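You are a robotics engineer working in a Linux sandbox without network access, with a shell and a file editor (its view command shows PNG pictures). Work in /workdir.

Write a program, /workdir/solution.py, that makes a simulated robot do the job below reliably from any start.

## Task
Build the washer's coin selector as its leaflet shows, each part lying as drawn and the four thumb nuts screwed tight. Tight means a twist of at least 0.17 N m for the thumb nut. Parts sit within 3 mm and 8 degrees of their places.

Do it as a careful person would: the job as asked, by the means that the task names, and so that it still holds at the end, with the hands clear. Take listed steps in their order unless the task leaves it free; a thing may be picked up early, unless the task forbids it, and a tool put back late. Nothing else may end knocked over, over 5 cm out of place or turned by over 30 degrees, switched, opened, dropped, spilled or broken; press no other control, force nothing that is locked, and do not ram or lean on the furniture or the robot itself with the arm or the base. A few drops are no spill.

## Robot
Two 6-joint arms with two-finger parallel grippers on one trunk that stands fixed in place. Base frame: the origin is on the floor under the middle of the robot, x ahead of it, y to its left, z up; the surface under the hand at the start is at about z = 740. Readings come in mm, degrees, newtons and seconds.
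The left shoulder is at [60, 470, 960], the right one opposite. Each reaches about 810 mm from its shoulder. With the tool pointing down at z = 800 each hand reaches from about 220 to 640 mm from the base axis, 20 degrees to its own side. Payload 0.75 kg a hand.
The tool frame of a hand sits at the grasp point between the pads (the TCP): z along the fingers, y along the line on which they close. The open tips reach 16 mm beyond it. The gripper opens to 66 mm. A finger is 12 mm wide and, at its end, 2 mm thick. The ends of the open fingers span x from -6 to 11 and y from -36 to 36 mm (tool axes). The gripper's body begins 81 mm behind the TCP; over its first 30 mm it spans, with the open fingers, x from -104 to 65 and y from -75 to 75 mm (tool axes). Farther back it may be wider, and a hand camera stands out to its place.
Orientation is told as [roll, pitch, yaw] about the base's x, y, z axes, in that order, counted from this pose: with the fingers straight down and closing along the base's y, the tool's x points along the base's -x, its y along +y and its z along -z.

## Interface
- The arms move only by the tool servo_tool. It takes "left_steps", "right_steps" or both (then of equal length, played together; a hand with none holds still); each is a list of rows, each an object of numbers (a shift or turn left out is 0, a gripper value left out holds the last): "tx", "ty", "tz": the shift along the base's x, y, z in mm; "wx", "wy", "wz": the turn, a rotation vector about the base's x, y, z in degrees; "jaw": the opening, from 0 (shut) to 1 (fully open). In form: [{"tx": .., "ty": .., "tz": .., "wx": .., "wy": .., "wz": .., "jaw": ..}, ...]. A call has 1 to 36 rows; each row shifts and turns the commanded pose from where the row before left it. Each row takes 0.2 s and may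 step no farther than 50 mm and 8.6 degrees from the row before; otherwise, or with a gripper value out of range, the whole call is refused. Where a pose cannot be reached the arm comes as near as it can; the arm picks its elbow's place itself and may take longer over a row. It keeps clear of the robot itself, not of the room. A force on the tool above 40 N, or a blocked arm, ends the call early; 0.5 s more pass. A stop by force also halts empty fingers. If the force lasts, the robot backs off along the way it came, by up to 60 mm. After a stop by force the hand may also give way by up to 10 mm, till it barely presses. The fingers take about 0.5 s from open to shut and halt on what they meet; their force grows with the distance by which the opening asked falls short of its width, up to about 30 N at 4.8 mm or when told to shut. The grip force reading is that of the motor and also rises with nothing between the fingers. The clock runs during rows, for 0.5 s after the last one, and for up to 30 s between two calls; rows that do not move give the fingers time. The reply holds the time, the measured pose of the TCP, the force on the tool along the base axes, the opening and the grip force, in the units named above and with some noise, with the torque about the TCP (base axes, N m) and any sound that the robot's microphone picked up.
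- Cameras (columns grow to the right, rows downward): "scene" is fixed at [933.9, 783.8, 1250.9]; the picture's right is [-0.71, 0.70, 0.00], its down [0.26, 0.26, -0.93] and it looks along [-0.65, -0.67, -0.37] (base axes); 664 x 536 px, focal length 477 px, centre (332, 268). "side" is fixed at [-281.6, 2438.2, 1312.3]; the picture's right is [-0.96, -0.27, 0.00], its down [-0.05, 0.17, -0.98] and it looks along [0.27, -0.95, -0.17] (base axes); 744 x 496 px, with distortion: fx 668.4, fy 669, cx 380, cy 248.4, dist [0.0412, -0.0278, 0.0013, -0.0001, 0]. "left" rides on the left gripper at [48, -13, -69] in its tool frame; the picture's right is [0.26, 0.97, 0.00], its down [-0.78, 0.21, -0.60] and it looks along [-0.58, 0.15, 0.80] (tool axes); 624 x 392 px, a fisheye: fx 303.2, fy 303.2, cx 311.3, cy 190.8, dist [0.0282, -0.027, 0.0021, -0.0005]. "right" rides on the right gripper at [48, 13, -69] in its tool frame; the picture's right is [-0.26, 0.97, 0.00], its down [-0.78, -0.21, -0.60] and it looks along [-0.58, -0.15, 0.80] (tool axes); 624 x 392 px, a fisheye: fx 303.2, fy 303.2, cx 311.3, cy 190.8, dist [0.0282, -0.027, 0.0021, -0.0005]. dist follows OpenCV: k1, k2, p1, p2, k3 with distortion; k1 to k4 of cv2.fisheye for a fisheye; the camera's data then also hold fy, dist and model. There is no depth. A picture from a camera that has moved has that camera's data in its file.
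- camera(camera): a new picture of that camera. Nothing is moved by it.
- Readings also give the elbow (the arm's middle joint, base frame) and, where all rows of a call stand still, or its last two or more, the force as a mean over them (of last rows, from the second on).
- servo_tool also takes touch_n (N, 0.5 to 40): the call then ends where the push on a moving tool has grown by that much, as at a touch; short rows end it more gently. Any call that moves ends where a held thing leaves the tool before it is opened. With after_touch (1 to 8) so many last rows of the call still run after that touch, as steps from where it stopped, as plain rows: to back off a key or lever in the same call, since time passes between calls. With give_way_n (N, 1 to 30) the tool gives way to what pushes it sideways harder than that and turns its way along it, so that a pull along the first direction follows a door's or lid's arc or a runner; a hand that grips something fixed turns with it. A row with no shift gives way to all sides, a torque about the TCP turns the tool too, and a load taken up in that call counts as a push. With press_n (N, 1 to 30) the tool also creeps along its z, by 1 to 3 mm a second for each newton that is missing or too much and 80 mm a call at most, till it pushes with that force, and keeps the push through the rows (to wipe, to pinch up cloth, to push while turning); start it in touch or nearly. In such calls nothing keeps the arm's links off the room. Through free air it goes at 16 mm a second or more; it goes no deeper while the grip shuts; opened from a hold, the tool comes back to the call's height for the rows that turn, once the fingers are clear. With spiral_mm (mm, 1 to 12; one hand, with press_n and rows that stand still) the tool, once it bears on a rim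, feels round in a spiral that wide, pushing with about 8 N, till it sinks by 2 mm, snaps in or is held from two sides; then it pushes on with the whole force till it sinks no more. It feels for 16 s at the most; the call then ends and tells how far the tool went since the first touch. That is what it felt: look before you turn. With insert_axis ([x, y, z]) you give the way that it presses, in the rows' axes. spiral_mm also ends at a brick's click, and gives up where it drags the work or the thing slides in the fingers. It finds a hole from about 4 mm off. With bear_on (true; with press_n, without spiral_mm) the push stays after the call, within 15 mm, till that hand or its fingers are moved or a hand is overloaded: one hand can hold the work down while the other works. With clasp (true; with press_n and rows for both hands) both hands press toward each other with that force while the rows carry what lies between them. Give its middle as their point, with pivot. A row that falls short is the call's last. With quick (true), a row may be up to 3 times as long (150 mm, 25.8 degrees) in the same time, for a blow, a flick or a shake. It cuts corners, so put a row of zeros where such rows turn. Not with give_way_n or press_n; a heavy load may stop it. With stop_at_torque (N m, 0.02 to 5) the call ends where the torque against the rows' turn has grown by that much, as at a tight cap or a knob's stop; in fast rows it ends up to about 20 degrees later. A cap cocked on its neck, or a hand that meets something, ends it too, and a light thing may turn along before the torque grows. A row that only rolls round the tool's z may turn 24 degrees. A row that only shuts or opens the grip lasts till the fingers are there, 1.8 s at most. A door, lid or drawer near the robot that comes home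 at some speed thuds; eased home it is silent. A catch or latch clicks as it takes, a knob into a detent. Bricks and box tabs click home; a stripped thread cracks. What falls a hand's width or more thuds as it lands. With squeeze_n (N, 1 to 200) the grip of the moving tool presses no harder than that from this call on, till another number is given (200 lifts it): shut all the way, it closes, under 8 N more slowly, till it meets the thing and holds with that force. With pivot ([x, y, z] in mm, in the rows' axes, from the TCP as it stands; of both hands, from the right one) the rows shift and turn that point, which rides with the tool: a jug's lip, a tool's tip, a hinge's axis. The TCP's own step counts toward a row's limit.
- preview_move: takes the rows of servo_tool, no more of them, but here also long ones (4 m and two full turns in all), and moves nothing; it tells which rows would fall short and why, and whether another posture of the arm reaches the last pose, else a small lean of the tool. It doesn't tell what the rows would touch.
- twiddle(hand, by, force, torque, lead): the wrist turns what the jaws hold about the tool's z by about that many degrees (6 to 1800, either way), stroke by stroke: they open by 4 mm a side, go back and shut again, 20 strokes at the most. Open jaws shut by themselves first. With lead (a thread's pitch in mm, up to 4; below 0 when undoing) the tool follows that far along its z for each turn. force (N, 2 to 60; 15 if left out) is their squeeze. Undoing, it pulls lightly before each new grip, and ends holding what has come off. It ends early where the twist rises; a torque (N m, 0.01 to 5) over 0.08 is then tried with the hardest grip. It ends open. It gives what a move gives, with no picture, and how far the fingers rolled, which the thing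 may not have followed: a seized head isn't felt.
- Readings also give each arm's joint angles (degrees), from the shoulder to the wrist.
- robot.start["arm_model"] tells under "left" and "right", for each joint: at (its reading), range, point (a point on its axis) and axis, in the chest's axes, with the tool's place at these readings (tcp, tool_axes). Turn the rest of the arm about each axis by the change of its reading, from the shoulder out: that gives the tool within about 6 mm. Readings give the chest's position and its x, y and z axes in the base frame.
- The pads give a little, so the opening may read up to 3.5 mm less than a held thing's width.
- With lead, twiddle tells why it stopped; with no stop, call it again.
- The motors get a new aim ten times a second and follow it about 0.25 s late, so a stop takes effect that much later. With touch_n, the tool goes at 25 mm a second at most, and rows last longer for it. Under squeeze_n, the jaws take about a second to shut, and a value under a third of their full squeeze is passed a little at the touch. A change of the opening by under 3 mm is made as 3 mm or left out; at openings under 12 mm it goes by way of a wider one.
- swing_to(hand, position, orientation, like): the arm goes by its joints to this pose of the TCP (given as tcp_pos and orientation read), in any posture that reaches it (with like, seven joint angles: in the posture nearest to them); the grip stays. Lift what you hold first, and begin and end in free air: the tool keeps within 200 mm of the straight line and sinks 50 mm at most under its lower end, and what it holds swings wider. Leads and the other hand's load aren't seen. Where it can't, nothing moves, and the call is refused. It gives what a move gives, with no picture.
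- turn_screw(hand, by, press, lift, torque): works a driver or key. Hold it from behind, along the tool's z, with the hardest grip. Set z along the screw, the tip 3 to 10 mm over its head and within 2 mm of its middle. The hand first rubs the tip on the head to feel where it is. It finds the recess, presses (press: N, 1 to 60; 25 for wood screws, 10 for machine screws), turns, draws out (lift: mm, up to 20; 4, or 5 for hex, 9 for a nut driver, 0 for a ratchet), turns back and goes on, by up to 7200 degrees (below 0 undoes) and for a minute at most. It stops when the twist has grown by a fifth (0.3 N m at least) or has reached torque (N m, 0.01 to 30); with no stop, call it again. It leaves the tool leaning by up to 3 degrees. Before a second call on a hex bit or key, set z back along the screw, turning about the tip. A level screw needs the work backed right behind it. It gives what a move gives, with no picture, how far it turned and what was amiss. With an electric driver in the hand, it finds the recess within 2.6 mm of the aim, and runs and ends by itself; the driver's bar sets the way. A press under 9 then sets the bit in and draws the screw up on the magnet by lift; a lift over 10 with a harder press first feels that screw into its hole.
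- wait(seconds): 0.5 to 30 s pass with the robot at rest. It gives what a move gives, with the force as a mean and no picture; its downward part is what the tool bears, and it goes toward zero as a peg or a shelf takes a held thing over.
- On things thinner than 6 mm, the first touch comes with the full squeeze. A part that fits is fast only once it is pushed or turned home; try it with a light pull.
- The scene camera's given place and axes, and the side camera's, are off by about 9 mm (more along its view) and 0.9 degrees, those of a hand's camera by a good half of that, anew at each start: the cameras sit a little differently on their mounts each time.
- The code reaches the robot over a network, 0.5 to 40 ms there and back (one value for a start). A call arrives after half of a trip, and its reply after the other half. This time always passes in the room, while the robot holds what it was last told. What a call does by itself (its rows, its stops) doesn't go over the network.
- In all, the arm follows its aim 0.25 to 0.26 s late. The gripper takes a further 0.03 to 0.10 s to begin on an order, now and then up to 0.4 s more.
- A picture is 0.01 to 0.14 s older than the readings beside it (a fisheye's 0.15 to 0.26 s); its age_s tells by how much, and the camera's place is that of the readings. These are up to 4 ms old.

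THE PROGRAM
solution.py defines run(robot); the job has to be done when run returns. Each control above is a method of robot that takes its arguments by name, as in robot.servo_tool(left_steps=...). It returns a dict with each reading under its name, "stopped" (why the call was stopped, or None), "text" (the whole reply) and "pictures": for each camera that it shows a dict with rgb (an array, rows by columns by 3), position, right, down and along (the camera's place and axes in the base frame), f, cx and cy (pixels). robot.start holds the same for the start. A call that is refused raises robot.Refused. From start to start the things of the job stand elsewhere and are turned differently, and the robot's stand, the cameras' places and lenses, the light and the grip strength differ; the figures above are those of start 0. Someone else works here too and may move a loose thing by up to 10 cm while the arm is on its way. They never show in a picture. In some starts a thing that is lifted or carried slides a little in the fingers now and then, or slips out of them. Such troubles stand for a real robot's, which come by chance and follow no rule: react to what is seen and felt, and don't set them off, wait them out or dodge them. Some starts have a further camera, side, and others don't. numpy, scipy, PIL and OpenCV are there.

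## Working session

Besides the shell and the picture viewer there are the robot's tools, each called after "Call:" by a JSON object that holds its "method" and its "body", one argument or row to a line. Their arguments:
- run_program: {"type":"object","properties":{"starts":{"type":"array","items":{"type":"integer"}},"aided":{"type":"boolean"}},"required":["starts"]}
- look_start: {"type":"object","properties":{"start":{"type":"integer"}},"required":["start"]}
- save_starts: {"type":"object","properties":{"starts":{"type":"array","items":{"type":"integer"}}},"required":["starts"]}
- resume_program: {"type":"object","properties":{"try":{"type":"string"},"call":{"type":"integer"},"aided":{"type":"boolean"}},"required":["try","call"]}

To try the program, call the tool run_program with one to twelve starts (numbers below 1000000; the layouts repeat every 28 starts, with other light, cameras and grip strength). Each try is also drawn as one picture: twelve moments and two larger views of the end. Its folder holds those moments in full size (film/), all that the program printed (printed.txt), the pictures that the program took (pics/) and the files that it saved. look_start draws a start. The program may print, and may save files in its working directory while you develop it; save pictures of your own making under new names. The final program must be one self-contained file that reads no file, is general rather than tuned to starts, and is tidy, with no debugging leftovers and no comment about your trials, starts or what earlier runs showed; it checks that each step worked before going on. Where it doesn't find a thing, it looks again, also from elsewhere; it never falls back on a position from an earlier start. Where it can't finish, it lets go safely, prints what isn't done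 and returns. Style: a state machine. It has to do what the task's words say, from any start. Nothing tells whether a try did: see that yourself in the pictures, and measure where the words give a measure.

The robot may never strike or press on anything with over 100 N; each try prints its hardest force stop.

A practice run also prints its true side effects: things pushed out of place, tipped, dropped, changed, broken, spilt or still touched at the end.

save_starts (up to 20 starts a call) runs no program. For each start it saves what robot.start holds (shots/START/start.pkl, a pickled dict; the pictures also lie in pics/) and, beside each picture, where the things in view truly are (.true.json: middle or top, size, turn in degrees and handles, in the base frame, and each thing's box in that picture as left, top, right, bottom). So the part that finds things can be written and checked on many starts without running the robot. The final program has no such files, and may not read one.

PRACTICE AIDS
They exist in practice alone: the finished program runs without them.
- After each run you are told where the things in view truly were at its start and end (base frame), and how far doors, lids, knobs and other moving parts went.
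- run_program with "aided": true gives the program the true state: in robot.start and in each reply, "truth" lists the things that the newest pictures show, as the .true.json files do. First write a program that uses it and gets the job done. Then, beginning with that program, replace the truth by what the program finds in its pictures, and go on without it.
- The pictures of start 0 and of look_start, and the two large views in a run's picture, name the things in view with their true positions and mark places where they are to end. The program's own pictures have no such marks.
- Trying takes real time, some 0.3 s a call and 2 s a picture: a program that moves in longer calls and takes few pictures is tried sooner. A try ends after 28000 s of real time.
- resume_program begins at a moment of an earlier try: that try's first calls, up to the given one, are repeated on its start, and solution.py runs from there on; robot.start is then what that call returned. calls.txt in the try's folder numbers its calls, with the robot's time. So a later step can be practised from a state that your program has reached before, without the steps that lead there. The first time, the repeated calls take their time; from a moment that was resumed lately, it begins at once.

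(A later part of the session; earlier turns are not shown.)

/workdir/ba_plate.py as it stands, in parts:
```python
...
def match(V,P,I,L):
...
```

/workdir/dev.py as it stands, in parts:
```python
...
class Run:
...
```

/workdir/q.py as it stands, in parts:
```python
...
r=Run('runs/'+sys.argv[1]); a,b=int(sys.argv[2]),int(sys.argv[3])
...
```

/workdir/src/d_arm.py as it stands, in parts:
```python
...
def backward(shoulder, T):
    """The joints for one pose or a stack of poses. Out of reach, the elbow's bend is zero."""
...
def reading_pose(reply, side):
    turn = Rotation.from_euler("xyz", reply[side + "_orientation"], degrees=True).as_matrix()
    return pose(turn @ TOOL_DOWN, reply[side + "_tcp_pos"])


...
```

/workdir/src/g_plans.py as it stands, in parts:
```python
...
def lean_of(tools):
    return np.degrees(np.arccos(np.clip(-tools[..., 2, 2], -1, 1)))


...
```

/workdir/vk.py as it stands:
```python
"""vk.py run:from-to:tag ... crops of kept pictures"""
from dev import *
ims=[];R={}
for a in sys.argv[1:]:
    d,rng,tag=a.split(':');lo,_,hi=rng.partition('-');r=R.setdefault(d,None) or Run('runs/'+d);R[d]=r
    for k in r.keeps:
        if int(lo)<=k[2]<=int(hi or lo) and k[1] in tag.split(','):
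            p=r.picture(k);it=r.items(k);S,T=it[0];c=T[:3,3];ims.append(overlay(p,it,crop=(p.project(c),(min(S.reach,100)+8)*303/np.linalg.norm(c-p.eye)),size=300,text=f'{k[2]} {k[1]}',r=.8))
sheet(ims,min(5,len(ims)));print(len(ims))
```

View /workdir/pics/m1.png

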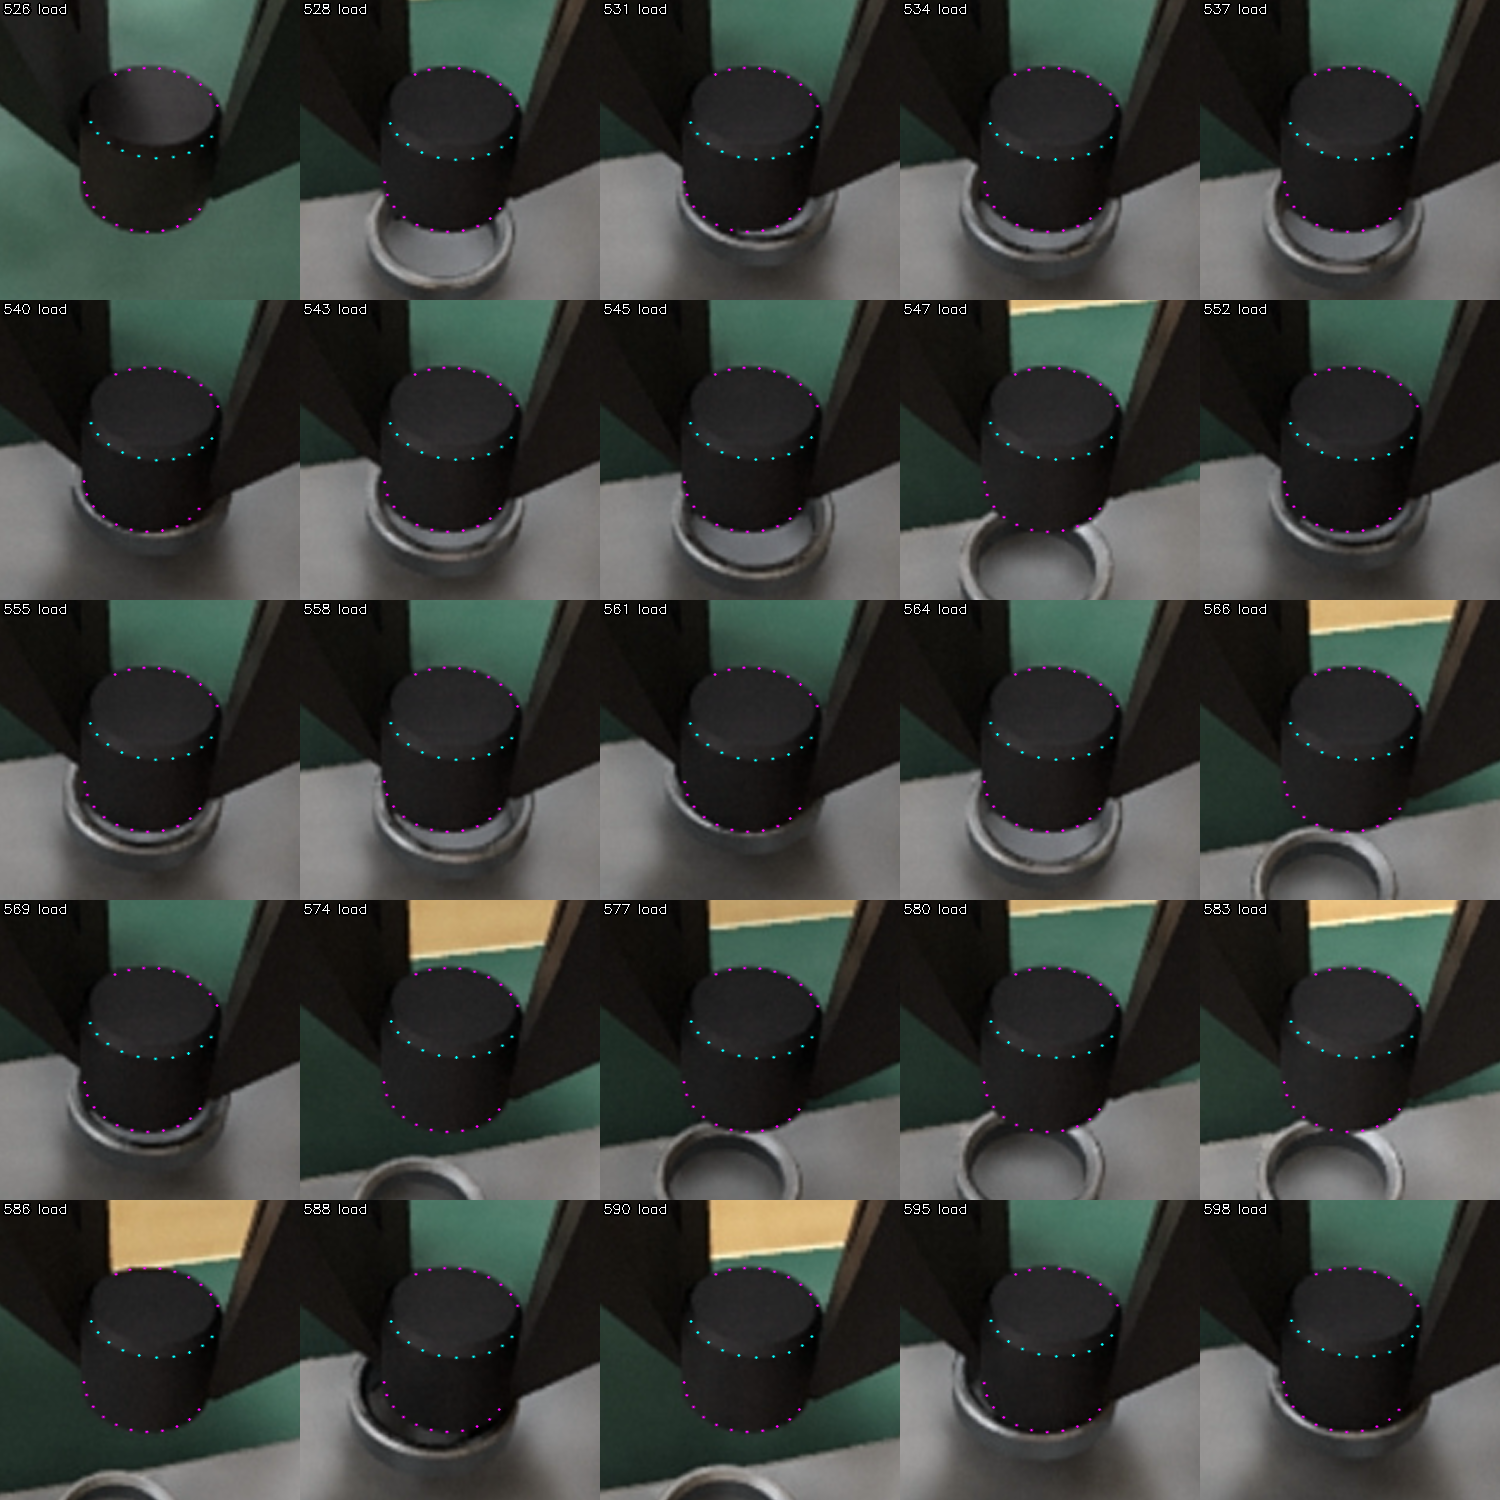

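```bash
cd /workdir && cat q.py; cat > t45.py <<'EOF'
from dev import *
d,a,b=sys.argv[1],int(sys.argv[2]),int(sys.argv[3]);R=Run('runs/'+d)
for n in range(a,b+1):
    e=R.calls[n];r=e[3]
    if e[0]=='camera': continue
    h=e[2].get('hand') or ('left' if 'left_steps' in e[2] else 'right');sh=np.array([60,470*(1 if h=='left' else -1),960.])
    print(n,e[0][:5],h[0],backward(sh,reading_pose(r,h)).round(1),np.array(r[h+'_force']),np.array(r[h+'_tcp_pos']),(r['stopped'] or '')[:20])
EOF
python3 t45.py 032_start11 526 592
```

```text
from dev import *
r=Run('runs/'+sys.argv[1]); a,b=int(sys.argv[2]),int(sys.argv[3])
for n in range(a,b+1):
    if n not in r.calls: continue
    name,_,k,q=r.calls[n]
    if name=='camera': print(n,'camera'); continue
    s='left' if 'left_steps' in k or k.get('hand')=='left' else 'right'
    rows=k.get(s+'_steps'); o={a:b for a,b in k.items() if not a.endswith('_steps') and a not in('like','position','orientation','hand')}
    tot={a:round(sum(x.get(a,0) for x in rows),1) for a in ('tx','ty','tz','wx','wy','wz')} if rows else ''
    print(n,name,len(rows) if rows else '',[v for v in tot.values()] if tot else '',o,'->',q[s+'_tcp_pos'],q[s+'_joint angles'],q[s+'_force'],q[s+'_grip_width'],q['time_s'],q['stopped'] or '')
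527 servo l [-43.2 -14.3  22.5   3.2  67.2 -18.3] [ 2.5 -2.3  3.9] [536.3  37.  800. ] 
529 swing l [-43.3 -12.9  16.    2.8  71.4 -18.2] [-16.2  15.3   1.3] [540.3  30.2 819.8] 
530 swing l [-43.  -10.6  16.9   2.9  70.3 -17.6] [-0.1 -0.2  3.9] [538.5  37.2 789.4] 
532 swing l [-43.2 -11.1  15.    2.3  71.6 -17.7] [ 15.2 -13.8  -4.2] [538.5  30.8 805.3] 
533 swing l [-43.1 -10.2  15.9   2.8  70.6 -17.7] [ 1.8 -1.5  3.6] [538.9  34.9 790.8] 
535 swing l [-43.4 -10.9  13.5   2.9  72.9 -17.9] [ 5.8 -4.7 -0.1] [539.3  30.  812. ] 
536 swing l [-43.2 -10.1  15.8   3.4  70.7 -17.9] [ 1.4 -1.1  3.4] [539.1  35.2 790.3] 
538 swing l [-43.3 -10.6  14.7   2.8  71.8 -18.3] [ 18.4 -16.8  -5. ] [538.2  31.9 801.2] 
539 swing l [-43.1 -10.5  17.    2.9  70.1 -18.2] [ 0.6 -1.3  3.3] [537.8  36.5 787.8] 
541 swing l [-43.1 -10.7  14.8   2.2  71.9 -17.9] [-0.8  0.9 -4.7] [537.9  32.5 801.1] 
542 swing l [-42.9 -10.2  16.5   2.3  70.5 -17.7] [-10.6   9.8   1.4] [537.8  36.5 787.3] 
544 swing l [-42.8 -10.5  16.5   2.8  69.9 -17.6] [-15.4  15.1   7.3] [541.2  36.5 790.7] 
546 servo l [-43.  -10.6  15.1   3.2  71.  -17.8] [-14.6  13.6   1.6] [542.5  34.4 799.5] stopped in row 4 (le
548 swing l [-43.  -10.3  14.3   3.1  71.6 -17.7] [ 8.9 -8.   0.2] [542.7  34.4 801. ] 
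549 servo l [-42.9 -11.4  15.3   3.1  71.7 -17.6] [ 0.1 -0.7 -4.9] [542.8  36.1 807.5] 
550 swing l [-43.4 -11.6  15.8   3.   71.4 -18. ] [ 3.9 -2.2 -2.8] [538.1  31.7 806.5] 
551 swing l [-43.1 -10.3  16.3   3.1  70.6 -17.8] [ 0.7 -0.3  4.1] [539.   36.3 790.1] 
553 swing l [-43.2 -10.7  13.8   2.5  72.6 -17.8] [ 12.7 -11.7  -2. ] [539.   31.1 807. ] 
554 swing l [-43.  -10.4  16.2   2.6  70.7 -17.6] [-1.   0.7  3.6] [538.4  35.5 791. ] 
556 swing l [-43.3 -10.9  13.7   2.7  72.6 -18. ] [-8.5  8.9 -1.3] [539.2  30.2 810.6] 
557 swing l [-43.1 -10.2  16.    3.1  70.8 -17.9] [-12.2  11.7   4.9] [538.8  36.3 790. ] 
559 swing l [-43.3 -10.6  13.8   2.4  72.5 -18. ] [-2.2  3.5 -2.7] [538.2  30.5 805.8] 
560 swing l [-43.  -10.2  16.5   2.5  70.3 -17.7] [ 2.5 -3.4  2.1] [538.   36.1 787. ] 
562 swing l [-43.3 -10.7  13.8   2.7  72.8 -17.9] [ 9.8 -9.3 -2.1] [538.   31.3 807.1] 
563 swing l [-43.  -10.3  15.8   2.8  71.3 -17.6] [-21.5  20.5   6.2] [538.3  36.3 792.3] 
565 swing l [-43.  -10.7  14.    2.8  72.2 -17.6] [-20.4  19.3   2.4] [541.8  33.2 806.6] stopped (left hand):
567 swing l [-43.  -11.1  13.9   2.8  72.5 -17.7] [-14.7  13.6   0.4] [542.1  32.9 811.7] 
568 servo l [-43.  -10.4  14.9   3.   71.2 -17.6] [-8.3  7.5  2.8] [541.7  34.1 798.9] stopped in row 21 (l
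570 swing l [-43.  -10.5  17.6   2.9  69.4 -17.6] [ 18.1 -17.8  -1.3] [538.5  36.8 785.5] 
571 servo l [-43.  -11.2  16.5   2.9  71.1 -17.6] [-3.6  1.9 -3.9] [538.7  36.6 797.9] 
572 swing l [-43.4 -11.3  14.4   2.9  72.3 -18.4] [ 9.1 -8.9  0.3] [539.2  30.6 810.8] 
573 swing l [-43.  -10.9  13.2   2.9  72.6 -18.1] [-13.7  13.3   4.3] [543.3  32.2 812.9] stopped (left hand):
575 swing l [-43.4 -10.9  13.8   2.8  72.3 -18.2] [-9.9 10.5 -0.4] [539.4  29.5 809.7] 
576 swing l [-43.1 -10.6  14.    3.2  71.9 -17.9] [-14.6  13.4  10.7] [542.   32.7 805.3] 
578 swing l [-43.1 -11.1  13.3   2.7  72.6 -18. ] [-17.7  15.9   1.5] [542.5  30.9 815.2] stopped (left hand):
579 swing l [-43.1 -10.5  13.3   3.   72.4 -17.9] [ 3.9 -3.9  1.5] [542.5  32.6 807.9] stopped (left hand):
581 swing l [-43.4 -11.1  14.    2.9  72.3 -18.1] [-14.5  13.9   0.3] [539.3  29.9 810.5] 
582 swing l [-43.1 -10.6  14.    3.1  72.1 -17.8] [-17.7  16.6  12.2] [541.7  33.3 805.2] 
584 swing l [-43.1 -10.7  13.3   3.1  72.8 -17.9] [ 6.7 -5.5  0.9] [541.8  32.8 810.2] stopped (left hand):
585 swing l [-43.1 -11.1  13.    3.2  73.1 -17.8] [-16.9  15.4   2.5] [543.1  32.1 816.9] stopped (left hand):
587 swing l [-43.1 -11.8  20.4   3.1  65.9 -17.7] [ 12.4 -11.7   9.9] [540.9  33.7 784.9] 
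589 servo l [-42.7 -10.7  14.6   3.   69.6 -17.3] [-7.4  7.2  2.9] [549.1  31.9 805.4] stopped in row 3 (le
591 swing l [-42.7 -11.1  13.4   3.   70.7 -17.3] [-19.1  18.3   4.8] [550.5  30.8 815.8] 
592 servo l [-42.6 -11.1  12.8   2.9  71.6 -17.2] [-7.5  6.2 -2.4] [550.2  31.8 819.3] 
```

```bash
cd /workdir && cat > t46.py <<'EOF'
"""insert statistics: per insertion attempt series: kind, lean, bend, down errors, pecks"""
from dev import *
import re
def nums(s): return [float(x) for x in re.findall(r'-?\d+\.?\d*(?:e-?\d+)?',s)]
rows=[];downs=[]
for d in [d for a in sys.argv[1:] for d in sorted(glob.glob('runs/'+a+'*'))]:
    R=Run(d);L=[(int(m[1]),m[2]) for m in (re.match(r'\[(\d+)\] +(.*)',l) for l in open(d+'/notes.txt')) if m];cur=None;st=None
    for n,t in L:
        if t.startswith('== '):
            st=t.split()[1];side=t.split()[-1]
            if st=='insert' and cur is None: cur=dict(d=d[-7:].strip('_'),n=n,kind=' '.join(t.split()[2:-1]),side=side,p=[],e=[])
            if st not in('insert','carry') and cur: cur['end']=st;rows.append(cur);cur=None
        elif cur and t.startswith('down'):
            r=R.calls[n-1][3];h=cur['side'];T=reading_pose(r,h);cur['q']=backward(np.array([60,470*(1 if h=='left' else -1),960.]),T);cur['lean']=lean_of(T);v=nums(t);cur['e'].append(v[3:6]);downs.append((cur['q'][2],np.hypot(v[3],v[4]),abs(v[5]),len(cur['e'])))
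        elif cur and t.startswith('load'): cur['held']=nums(t)[-3:]
        elif cur and 'peck' in t: cur['p'].append(nums(t)[-4:-1])
pickle.dump(rows,open('ins.pkl','wb'))
for r in rows:
    if len(r['p'])>2 or r['end']!='put_home': print(r['d'],r['n'],r['kind'],r['side'][0],'lean %.0f bend %.0f pitch %.0f'%(r['lean'],r['q'][2],r['q'][4]),len(r['p']),r['end'],'held',r['held'],'rms',np.sqrt(np.mean(np.square(r['e'][1:] or r['e']),0)).round(1))
D=np.array(downs);D=D[D[:,3]>1]
for lo,hi in((0,18),(18,22),(22,26),(26,30),(30,35),(35,40),(40,50),(50,70),(70,150)):
    m=(D[:,0]>=lo)&(D[:,0]<hi);rr=[r for r in rows if lo<=r['q'][2]<hi]
    print(lo,hi,m.sum(),np.sqrt((D[m,1:3]**2).mean(0)) if m.any() else '',len(rr),'pecks',np.mean([len(r['p']) for r in rr]).round(1) if rr else '','calls',np.mean([len(r['e'])/max(1,(len(r['p'])+1)//2) for r in rr]).round(1) if rr else '')
for lo,hi in((0,3),(3,12),(12,22),(22,28),(28,33),(33,50)):
    rr=[r for r in rows if lo<=r['lean']<hi];print('lean',lo,hi,len(rr),np.mean([len(r['p']) for r in rr]).round(1),sorted([(len(r['p']),r['kind'][:5]) for r in rr])[-6:])
EOF
python3 t46.py 032 030; python3 vk.py 032_start8:225-262:load 032_start9:318-350:load 032_start11:370-400:load
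```

```text
start0 1088 nut r lean 15 bend 39 pitch 72 3 put_home held [3.78, -0.35, 13.32] rms [0.7 0.8 1. ]
start11 129 roller r lean 29 bend 40 pitch 41 6 put_home held [5.42, 0.05, 12.17] rms [0.7 0.4 1.1]
start11 368 magnet r lean 38 bend 34 pitch 35 16 set_down held [4.53, -0.13, 11.28] rms [0.5 0.6 0.8]
start11 528 magnet l lean 15 bend 18 pitch 69 7 put_home held [5.05, 0.4, 12.81] rms [ 1.9  1.5 10.1]
37Traceback (most recent call last):
  File "/workdir/t46.py", line 19, in <module>
    if len(r['p'])>2 or r['end']!='put_home': print(r['d'],r['n'],r['kind'],r['side'][0],'lean %.0f bend %.0f pitch %.0f'%(r['lean'],r['q'][2],r['q'][4]),len(r['p']),r['end'],'held',r['held'],'rms',np.sqrt(np.mean(np.square(r['e'][1:] or r['e']),0)).round(1))
                                                                                                                           ~^^^^^^^^
KeyError: 'lean'
```

View /workdir/pics/m1.png

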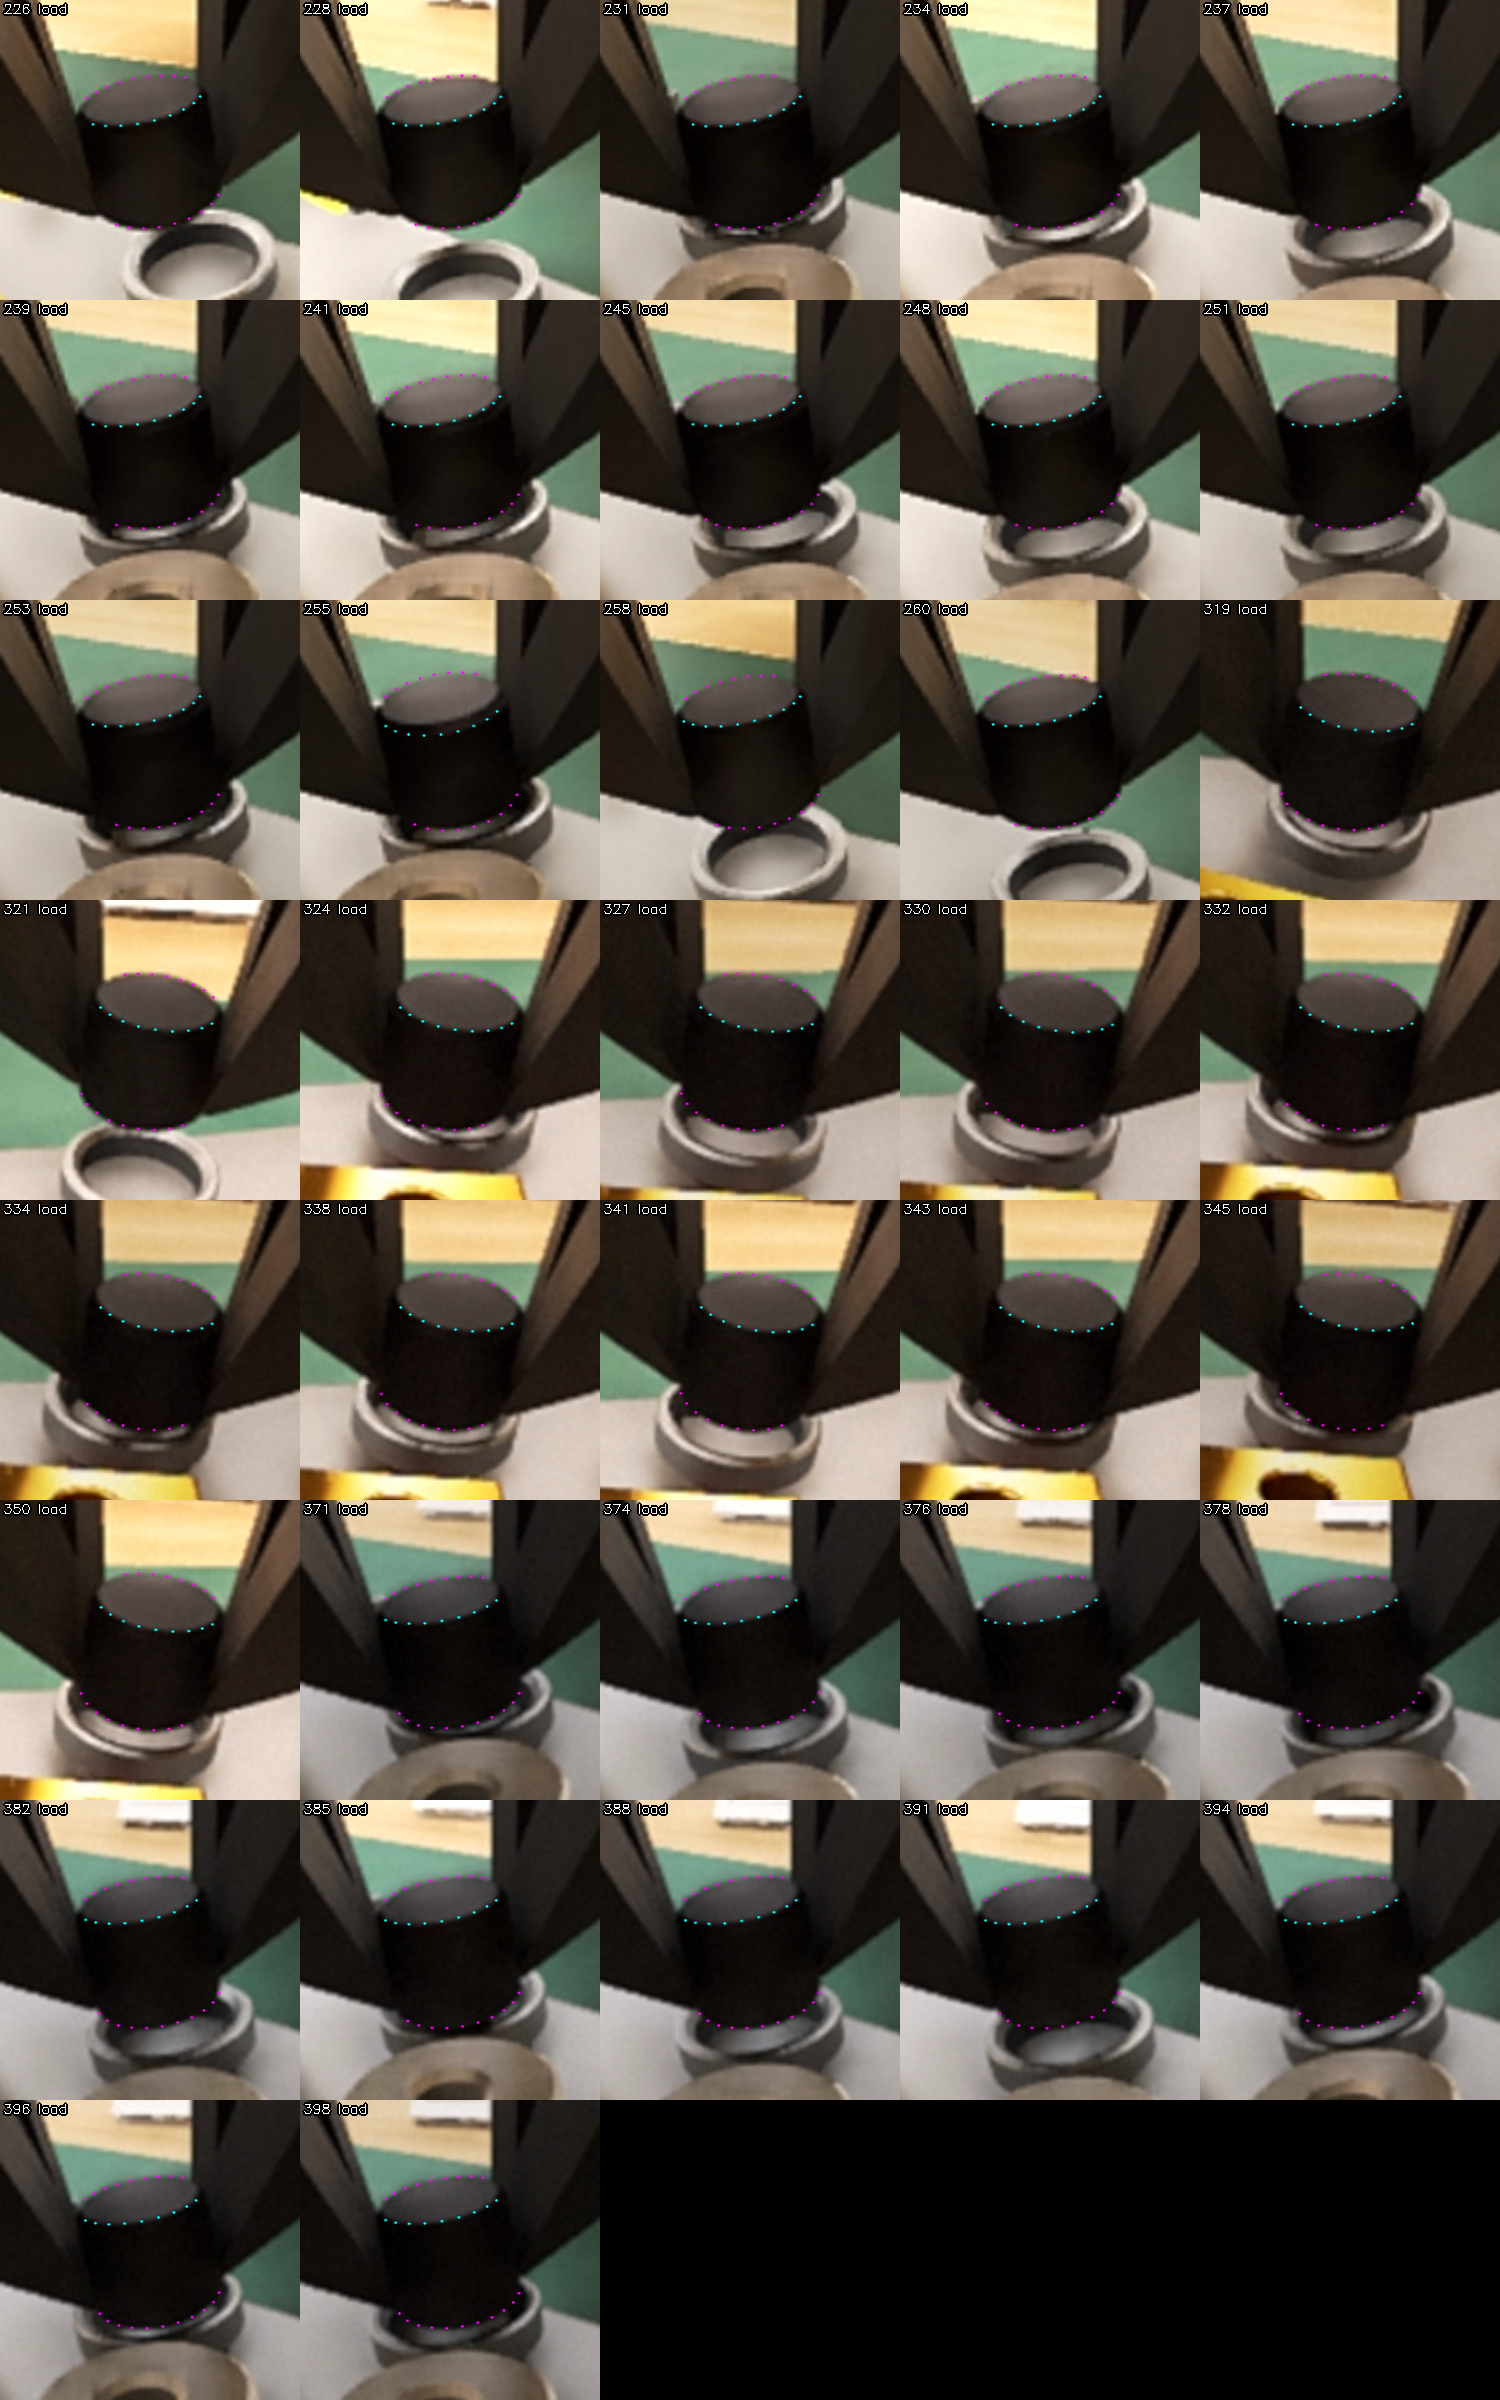

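```bash
cd /workdir && sed -i "s/^pickle.dump(rows/rows=[r for r in rows if 'lean' in r];pickle.dump(rows/" t46.py && python3 t46.py 032 030
```

```text
start0 1088 nut r lean 15 bend 39 pitch 72 3 put_home held [3.78, -0.35, 13.32] rms [0.7 0.8 1. ]
start11 129 roller r lean 29 bend 40 pitch 41 6 put_home held [5.42, 0.05, 12.17] rms [0.7 0.4 1.1]
start11 368 magnet r lean 38 bend 34 pitch 35 16 set_down held [4.53, -0.13, 11.28] rms [0.5 0.6 0.8]
start11 528 magnet l lean 15 bend 18 pitch 69 7 put_home held [5.05, 0.4, 12.81] rms [ 1.9  1.5 10.1]
start15 580 spacer l lean 28 bend 47 pitch 43 7 put_home held [5.98, -0.37, 10.46] rms [0.6 0.4 1.1]
start22 232 magnet r lean 1 bend 39 pitch 72 5 put_home held [2.28, -0.24, 12.61] rms [0.5 0.4 0.8]
start22 852 nut r lean 3 bend 85 pitch 53 4 put_home held [2.15, -0.05, 13.09] rms [0.1 0.3 0.5]
start3 206 anvil r lean 2 bend 50 pitch 66 4 put_home held [1.94, -0.06, 19.13] rms [0.8 0.5 1.3]
start3 330 switch r lean 3 bend 60 pitch 61 5 put_home held [-1.34, -1.44, 12.35] rms [0.5 0.5 1.3]
start8 228 magnet r lean 40 bend 35 pitch 36 8 set_down held [3.07, -0.2, 12.37] rms [0.6 0.6 1.1]
start9 115 roller l lean 18 bend 35 pitch 56 3 put_home held [3.27, 0.08, 11.48] rms [0.4 0.3 0.3]
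start9 316 magnet l lean 32 bend 57 pitch 31 9 set_down held [2.76, 0.32, 13.13] rms [0.3 0.6 0.9]
start1 946 nut l lean 20 bend 64 pitch 47 3 put_home held [2.54, -0.3, 12.83] rms [0.4 0.2 0.7]
start1 1084 nut r lean 5 bend 38 pitch 73 5 put_home held [3.5, 0.52, 14.28] rms [0.4 0.6 1. ]
start12 246 magnet r lean 35 bend 32 pitch 40 16 set_down held [2.47, -0.36, 13.52] rms [0.7 0.6 0.7]
start17 140 short ramp r lean 14 bend 33 pitch 63 3 put_home held [3.32, 0.05, 12.44] rms [0.9 1.  2.2]
start17 194 long ramp r lean 39 bend 29 pitch 45 5 put_home held [12.8, 0.07, 20.89] rms [1.3 0.9 2.1]
start17 353 anvil r lean 16 bend 40 pitch 59 0 set_down held [-3.17, 1.67, 25.59] rms [1.9 0.5 2.4]
start2 85 roller r lean 33 bend 48 pitch 33 5 put_home held [3.82, 0.06, 11.29] rms [0.6 0.5 0.6]
start24 347 anvil r lean 13 bend 59 pitch 56 8 set_down held [19.02, -0.5, 13.36] rms [13.3  7.8 34.4]
start4 554 spacer l lean 20 bend 25 pitch 64 3 put_home held [3.08, 0.06, 12.61] rms [4.8 6.1 8.1]
start4 777 nut l lean 7 bend 47 pitch 71 3 put_home held [3.41, -0.36, 14.74] rms [0.5 0.7 1.4]
0 18 19 [ 4.73 10.05] 2 pecks 4.0 calls 5.0
18 22 13 [1.47 2.86] 2 pecks 1.0 calls 4.0
22 26 14 [1.62 1.45] 5 pecks 1.4 calls 3.8
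26 30 68 [1.81 2.91] 21 pecks 1.3 calls 3.9
30 35 170 [1.24 1.9 ] 38 pecks 2.2 calls 3.8
35 40 196 [0.89 1.21] 57 pecks 1.2 calls 3.5
40 50 153 [0.91 1.29] 43 pecks 1.5 calls 4.1
50 70 136 [ 6.09 13.56] 42 pecks 1.6 calls 3.6
70 150 22 [0.68 0.48] 10 pecks 1.3 calls 3.0
lean 0 3 47 1.2 [(1, 'wedge'), (1, 'wedge'), (2, 'nut'), (2, 'switc'), (4, 'anvil'), (5, 'magne')]
lean 3 12 78 1.3 [(2, 'short'), (2, 'switc'), (3, 'nut'), (4, 'nut'), (5, 'nut'), (5, 'switc')]
lean 12 22 53 1.5 [(3, 'nut'), (3, 'rolle'), (3, 'short'), (3, 'space'), (7, 'magne'), (8, 'anvil')]
lean 22 28 14 1.2 [(1, 'rolle'), (1, 'short'), (1, 'space'), (2, 'magne'), (2, 'rolle'), (2, 'space')]
lean 28 33 13 2.5 [(1, 'rolle'), (1, 'space'), (1, 'wedge'), (6, 'rolle'), (7, 'space'), (9, 'magne')]
lean 33 50 15 4.1 [(2, 'space'), (5, 'long '), (5, 'rolle'), (8, 'magne'), (16, 'magne'), (16, 'magne')]
```

```bash
cd /workdir && for a in "start11 1576 1588" "start11 1605 1617" "start15 1135 1147" "start15 1160 1170" "start22 1302 1312" "start3 908 919"; do set -- $a; echo "-- $1"; awk -F'[][]' -v a=$2 -v b=$3 '$2>=a && $2<=b' runs/032_$1/notes.txt | grep -v " sight \| down \|==" | cut -c1-150; done; python3 vk.py 032_start11:1580-1587:nut 032_start15:1140-1146:nut 032_start22:1305-1311:nut 032_start3:912-918:nut
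```

```text
-- start11
[1577]   nut 0.57 [-2.66 -3.61 -0.4 ] height 1.02
[1580]   nut 0.57 [-2.34 -3.36 -0.19] height 1.02
[1581]   nutgrip 23.70 33.20 [-0.17  0.31  0.31 -0.55  0.39  0.24]
[1582]   turned 0.71 twist -0.05 open 23.70 [-11.2, -17.4, 4.1]
[1587]   nut 0.55 [-2.75 -4.26 -0.46] height 0.71
[1587] ! doubt nut 0.71
-- start11
[1606]   nut 0.60 [-2.46 -3.21  0.13] height 0.40
[1607]   nutgrip 23.40 32.80 [-0.91  0.87  0.07 -0.72  0.17 -1.93]
[1608]   turned 0.09 twist -0.04 open 23.40 [-12.7, -17.2, 5.0]
[1613]   nut 0.61 [-3.1  -3.37 -0.1 ] height 0.09
[1616]   nut 0.57 [-3.07 -4.02 -0.11] height 0.09
[1616] ! doubt nut 0.09
-- start15
[1138]   nut 0.63 [-3.48  3.01 -0.14] height 0.10
[1139]   nutgrip 23.30 32.80 [ 0.45  0.32  0.04 -1.21 -0.15  0.04]
[1140]    >> servo_tool stopped in row 6 (left hand): the torque grew by the amount asked; the commanded pose is now the measured one
[1140]   turned -0.00 twist 0.01 open 23.30 [-0.3, 0.5, -2.5]
[1146]   nut 0.67 [-4.33  2.85 -0.14] height -0.00
[1146] ! doubt nut -0.00
-- start15
[1161]   nut 0.67 [-3.64  3.02 -0.08] height -0.00
[1162]   nutgrip 23.80 33.10 [ 1.04  1.15  0.3  -0.07 -0.4   0.28]
[1163]    >> servo_tool stopped in row 3 (left hand): the torque grew by the amount asked; the commanded pose is now the measured one
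[1163]   turned -0.05 twist -0.09 open 23.30 [-8.2, 12.1, -1.5]
[1169]   nut 0.62 [-4.06  3.28  0.07] height -0.05
[1169] ! doubt nut -0.05
-- start22
[1304]   nut 0.74 [-4.54  0.55 -0.28] height 0.32
[1305]   nutgrip 23.50 32.90 [-1.23  1.41  0.08  1.4   0.88  0.4 ]
[1306]   turned -0.03 twist 0.36 open 23.80 [-12.5, -15.0, 3.4]
[1311]   nut 0.70 [-5.12 -0.65 -0.53] height -0.03
[1311] ! doubt nut -0.03
-- start3
[910]   nut 0.76 [-4.45 -1.73 -0.1 ] height 0.41
[911]   nutgrip 24.00 28.80 [-0.22  0.99 -0.26  0.41  0.69  0.4 ]
[912]    >> servo_tool stopped in row 22 (right hand): the torque grew by the amount asked; the commanded pose is now the measured one
[912]   turned -0.07 twist -0.21 open 23.20 [-5.2, -3.6, 0.0]
[918]   nut 0.73 [-4.69 -1.79  0.06] height -0.07
[918] ! doubt nut -0.07
5
```

View /workdir/pics/m1.png

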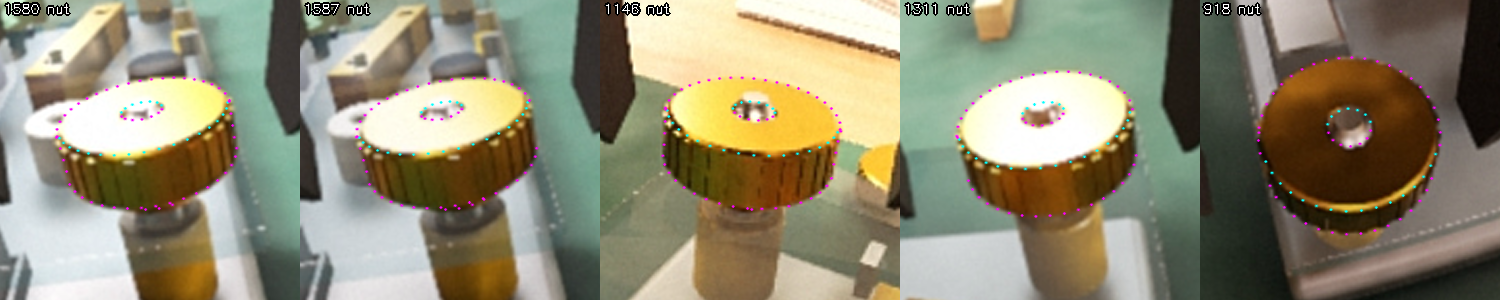

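```bash
cd /workdir && for a in "start9 536 632" "start11 865 916"; do set -- $a; echo "-- $1"; awk -F'[][]' -v a=$2 -v b=$3 '$2>=a && $2<=b' runs/032_$1/notes.txt | grep -v " sight \| down \|==" | cut -c1-150; done; python3 vk.py 032_start9:560-612:load,check,seen 032_start11:896-908:load,check
```

```text
-- start9
[536]   plan lever left cost 1.85 seat leans 5.00 4.95 width 8 [346.19 -49.45 758.  ]
[539]   seen 0.66 [ 0.31  0.39 -0.73 -0.89  3.2  -0.58]
[543]   near 0.65 0.54 [ 0.37  0.14  0.25 -0.11  0.04  0.2 ]
[546]   near 0.72 0.62 [-0.28 -0.83  0.05  0.06 -0.13  0.86]
[547]   gentle 7.60 4.90 [ 0.5   0.41 -0.11 -1.32  2.36 -4.59]
[550]   grip 7.60 of 8 4.80 [ 0.41  0.52 -0.12 -1.32  2.37 -4.7 ]
[552]   load 0.64 0.44 [ 1.22 -2.99  0.07 -0.04  0.18 -1.77] [ 6.01  0.18 15.29]
[554]   load 0.66 0.55 [ 0.47 -1.29  0.65  0.03  0.03  1.01] [ 6.04  0.21 16.31]
[557]   load 0.64 0.54 [-0.   -1.02  0.54  0.06  0.08  0.92] [ 6.07  0.27 16.21]
[560]   load 0.66 0.52 [ 0.5  -1.34  0.61 -0.01  0.03  1.12] [ 6.    0.21 16.42]
[562]   load 0.61 0.41 [ 0.68 -2.08  0.65  0.05 -0.03 -0.17] [ 6.06  0.15 15.12]
[562]   peck 0 [0.65 2.46 8.7 ] catch 11.00
[563]   home [0.61 0.01 0.49 1.73 2.65 1.  ]
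[568]   CHECK lever 2 0.26 [-1.01  2.26 -0.28 -0.83  0.38 -0.67]
[570]   CHECK lever 3 0.24 [-1.1   1.53 -0.32 -0.67  0.42 -0.92]
[572]   CHECK lever 4 0.24 [-0.64 -0.32 -0.17 -0.48  0.32  0.04]
[572] ! not home
[578]   finds lever 0.29 [490. 153.]; lever 0.19 [719.  73.]; lever 0.13 [727. 264.];
[582]   finds lever 0.65 [480. 138.]; lever 0.53 [478. 143.];
[582]   found lever 0.65 [479.51 137.55 769.65] tilt 26.04
[582]   plan lever left cost 13.80 relay leans 17.31 15.36 width 8 [479.51 137.55 769.65]
[584]   seen 0.76 [-1.11 -5.17  1.62  0.36  1.57  0.68]
[588]   near 0.72 0.69 [ 0.05 -0.45 -0.04  0.19 -0.35  0.82]
[591]   near 0.76 0.68 [ 0.48 -2.49  0.78 -0.29 -0.03 -0.07]
[594]   near 0.74 0.72 [-0.38  1.41 -1.48  0.47 -0.03 -0.03]
[597]   near 0.23 0.19 [-0.5  -0.47  0.32 -1.21 -0.85 -0.63]
[597] ! give up hold
[599]   plan lever left cost 18.68 relay leans 18.82 11.20 width 8 [480.24 138.7  771.05]
[601]   seen 0.33 [ -61.46  -32.69 -121.08   -9.88    7.24    7.57]
[607]   finds lever 0.42 [472. 150.]; lever 0.19 [719.  70.];
[611]   finds lever 0.65 [475. 143.]; lever 0.40 [472. 149.];
[611]   found lever 0.65 [475.22 143.03 769.13] tilt 99.14
[611]   plan lever left cost 25.26 relay leans 10.41 52.00 width 14 [475.22 143.03 769.13]
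[613]   seen 0.74 [ 0.07  2.39 -1.3  -1.59  0.48 -0.87]
[617]   near 0.69 0.63 [ 0.1   0.13 -0.12 -0.07  0.09 -0.14]
[620]   near 0.74 0.68 [-0.02  1.09 -0.22 -0.04 -0.02  0.59]
[621]   gentle 13.50 6.50 [ 0.25  0.27  0.13 -1.13  1.93 -0.98]
[622]   grip 12.90 of 14 31.00 [ 0.25  0.27  0.13 -1.23  1.93 -0.98]
[624]   load 0.74 0.71 [-0.36  2.1   0.27  1.6  -0.02 -1.95] [ 3.12 -0.02 12.75]
[632]   plan lever left cost 1.75 seat leans 0.00 0.06 width 8 [346.68 128.1  758.  ]
-- start11
[865]   CHECK spacer 2 0.70 [-0.65 -0.1  -0.56 -0.13  0.26 -0.36]
[865]   plan spacer left cost 4.86 seat leans 30.05 30.52 width 14 [288.04 256.51 758.76]
[867]   seen 0.67 [ 0.35  0.53  0.    2.91 -2.51  0.85]
[871]   near 0.84 0.73 [ 0.3   1.19  0.34 -0.14 -0.19  0.69]
[874]   near 0.80 0.68 [ 0.44  0.68  0.87  0.09  0.14 -0.14]
[875]   gentle 13.40 7.40 [ 0.25 -0.08  0.16  0.17  1.75 -1.44]
[876]   grip 12.80 of 14 32.90 [ 0.   -0.25  0.07  0.35  1.61 -1.41]
[878]   load 0.79 0.71 [ 0.15 -0.01 -0.35  1.12  0.08  0.01] [ 3.05  0.08 12.54]
[881]   load 0.71 0.53 [-0.58 -0.37 -0.27  0.25 -0.08 -0.53] [ 3.3   0.   12.01]
[884]   load 0.64 0.46 [-0.09 -0.57  0.13 -0.1  -0.02 -0.11] [ 2.95  0.07 12.43]
[887]   load 0.73 0.64 [-0.47 -0.59 -0.27  0.18 -0.08 -0.48] [ 3.23  0.01 12.06]
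[890]   load 0.69 0.61 [-0.48 -0.45 -0.25  0.21 -0.09 -0.5 ] [ 3.26 -0.01 12.05]
[893]   load 0.74 0.56 [-0.49 -0.61 -0.32  0.21 -0.08 -0.54] [ 3.26  0.   12.  ]
[896]   load 0.74 0.64 [-0.31 -0.51 -0.19  0.11 -0.05 -0.4 ] [ 3.16  0.03 12.15]
[898]   load 0.72 0.64 [-0.32 -0.4  -0.23  0.14 -0.05 -0.39] [ 3.19  0.03 12.16]
[898]   peck 0 [ 0.35 -0.8  33.1 ] catch 37.00
[899]   home [-1.56 -1.98  0.02  8.03 -3.16 19.97]
[904]   CHECK spacer 2 0.19 [2.58 0.08 0.14 0.17 0.21 0.2 ]
[906]   CHECK spacer 3 0.14 [ 1.25  0.88  0.33  0.02 -0.01  0.26]
[908]   CHECK spacer 4 0.14 [1.73 0.87 0.27 0.1  0.12 0.13]
[908] ! not home
[915]   finds spacer 0.63 [587. -39.]; spacer 0.45 [609. -34.]; spacer 0.20 [665.  61.]; spacer 0.16 [711.  21.];
[915]   found spacer 0.63 [586.89 -39.32 758.28] tilt 89.84
[915]   plan spacer right cost 18.26 relay leans 40.00 37.84 width 14 [586.89 -39.32 758.28]
14
```

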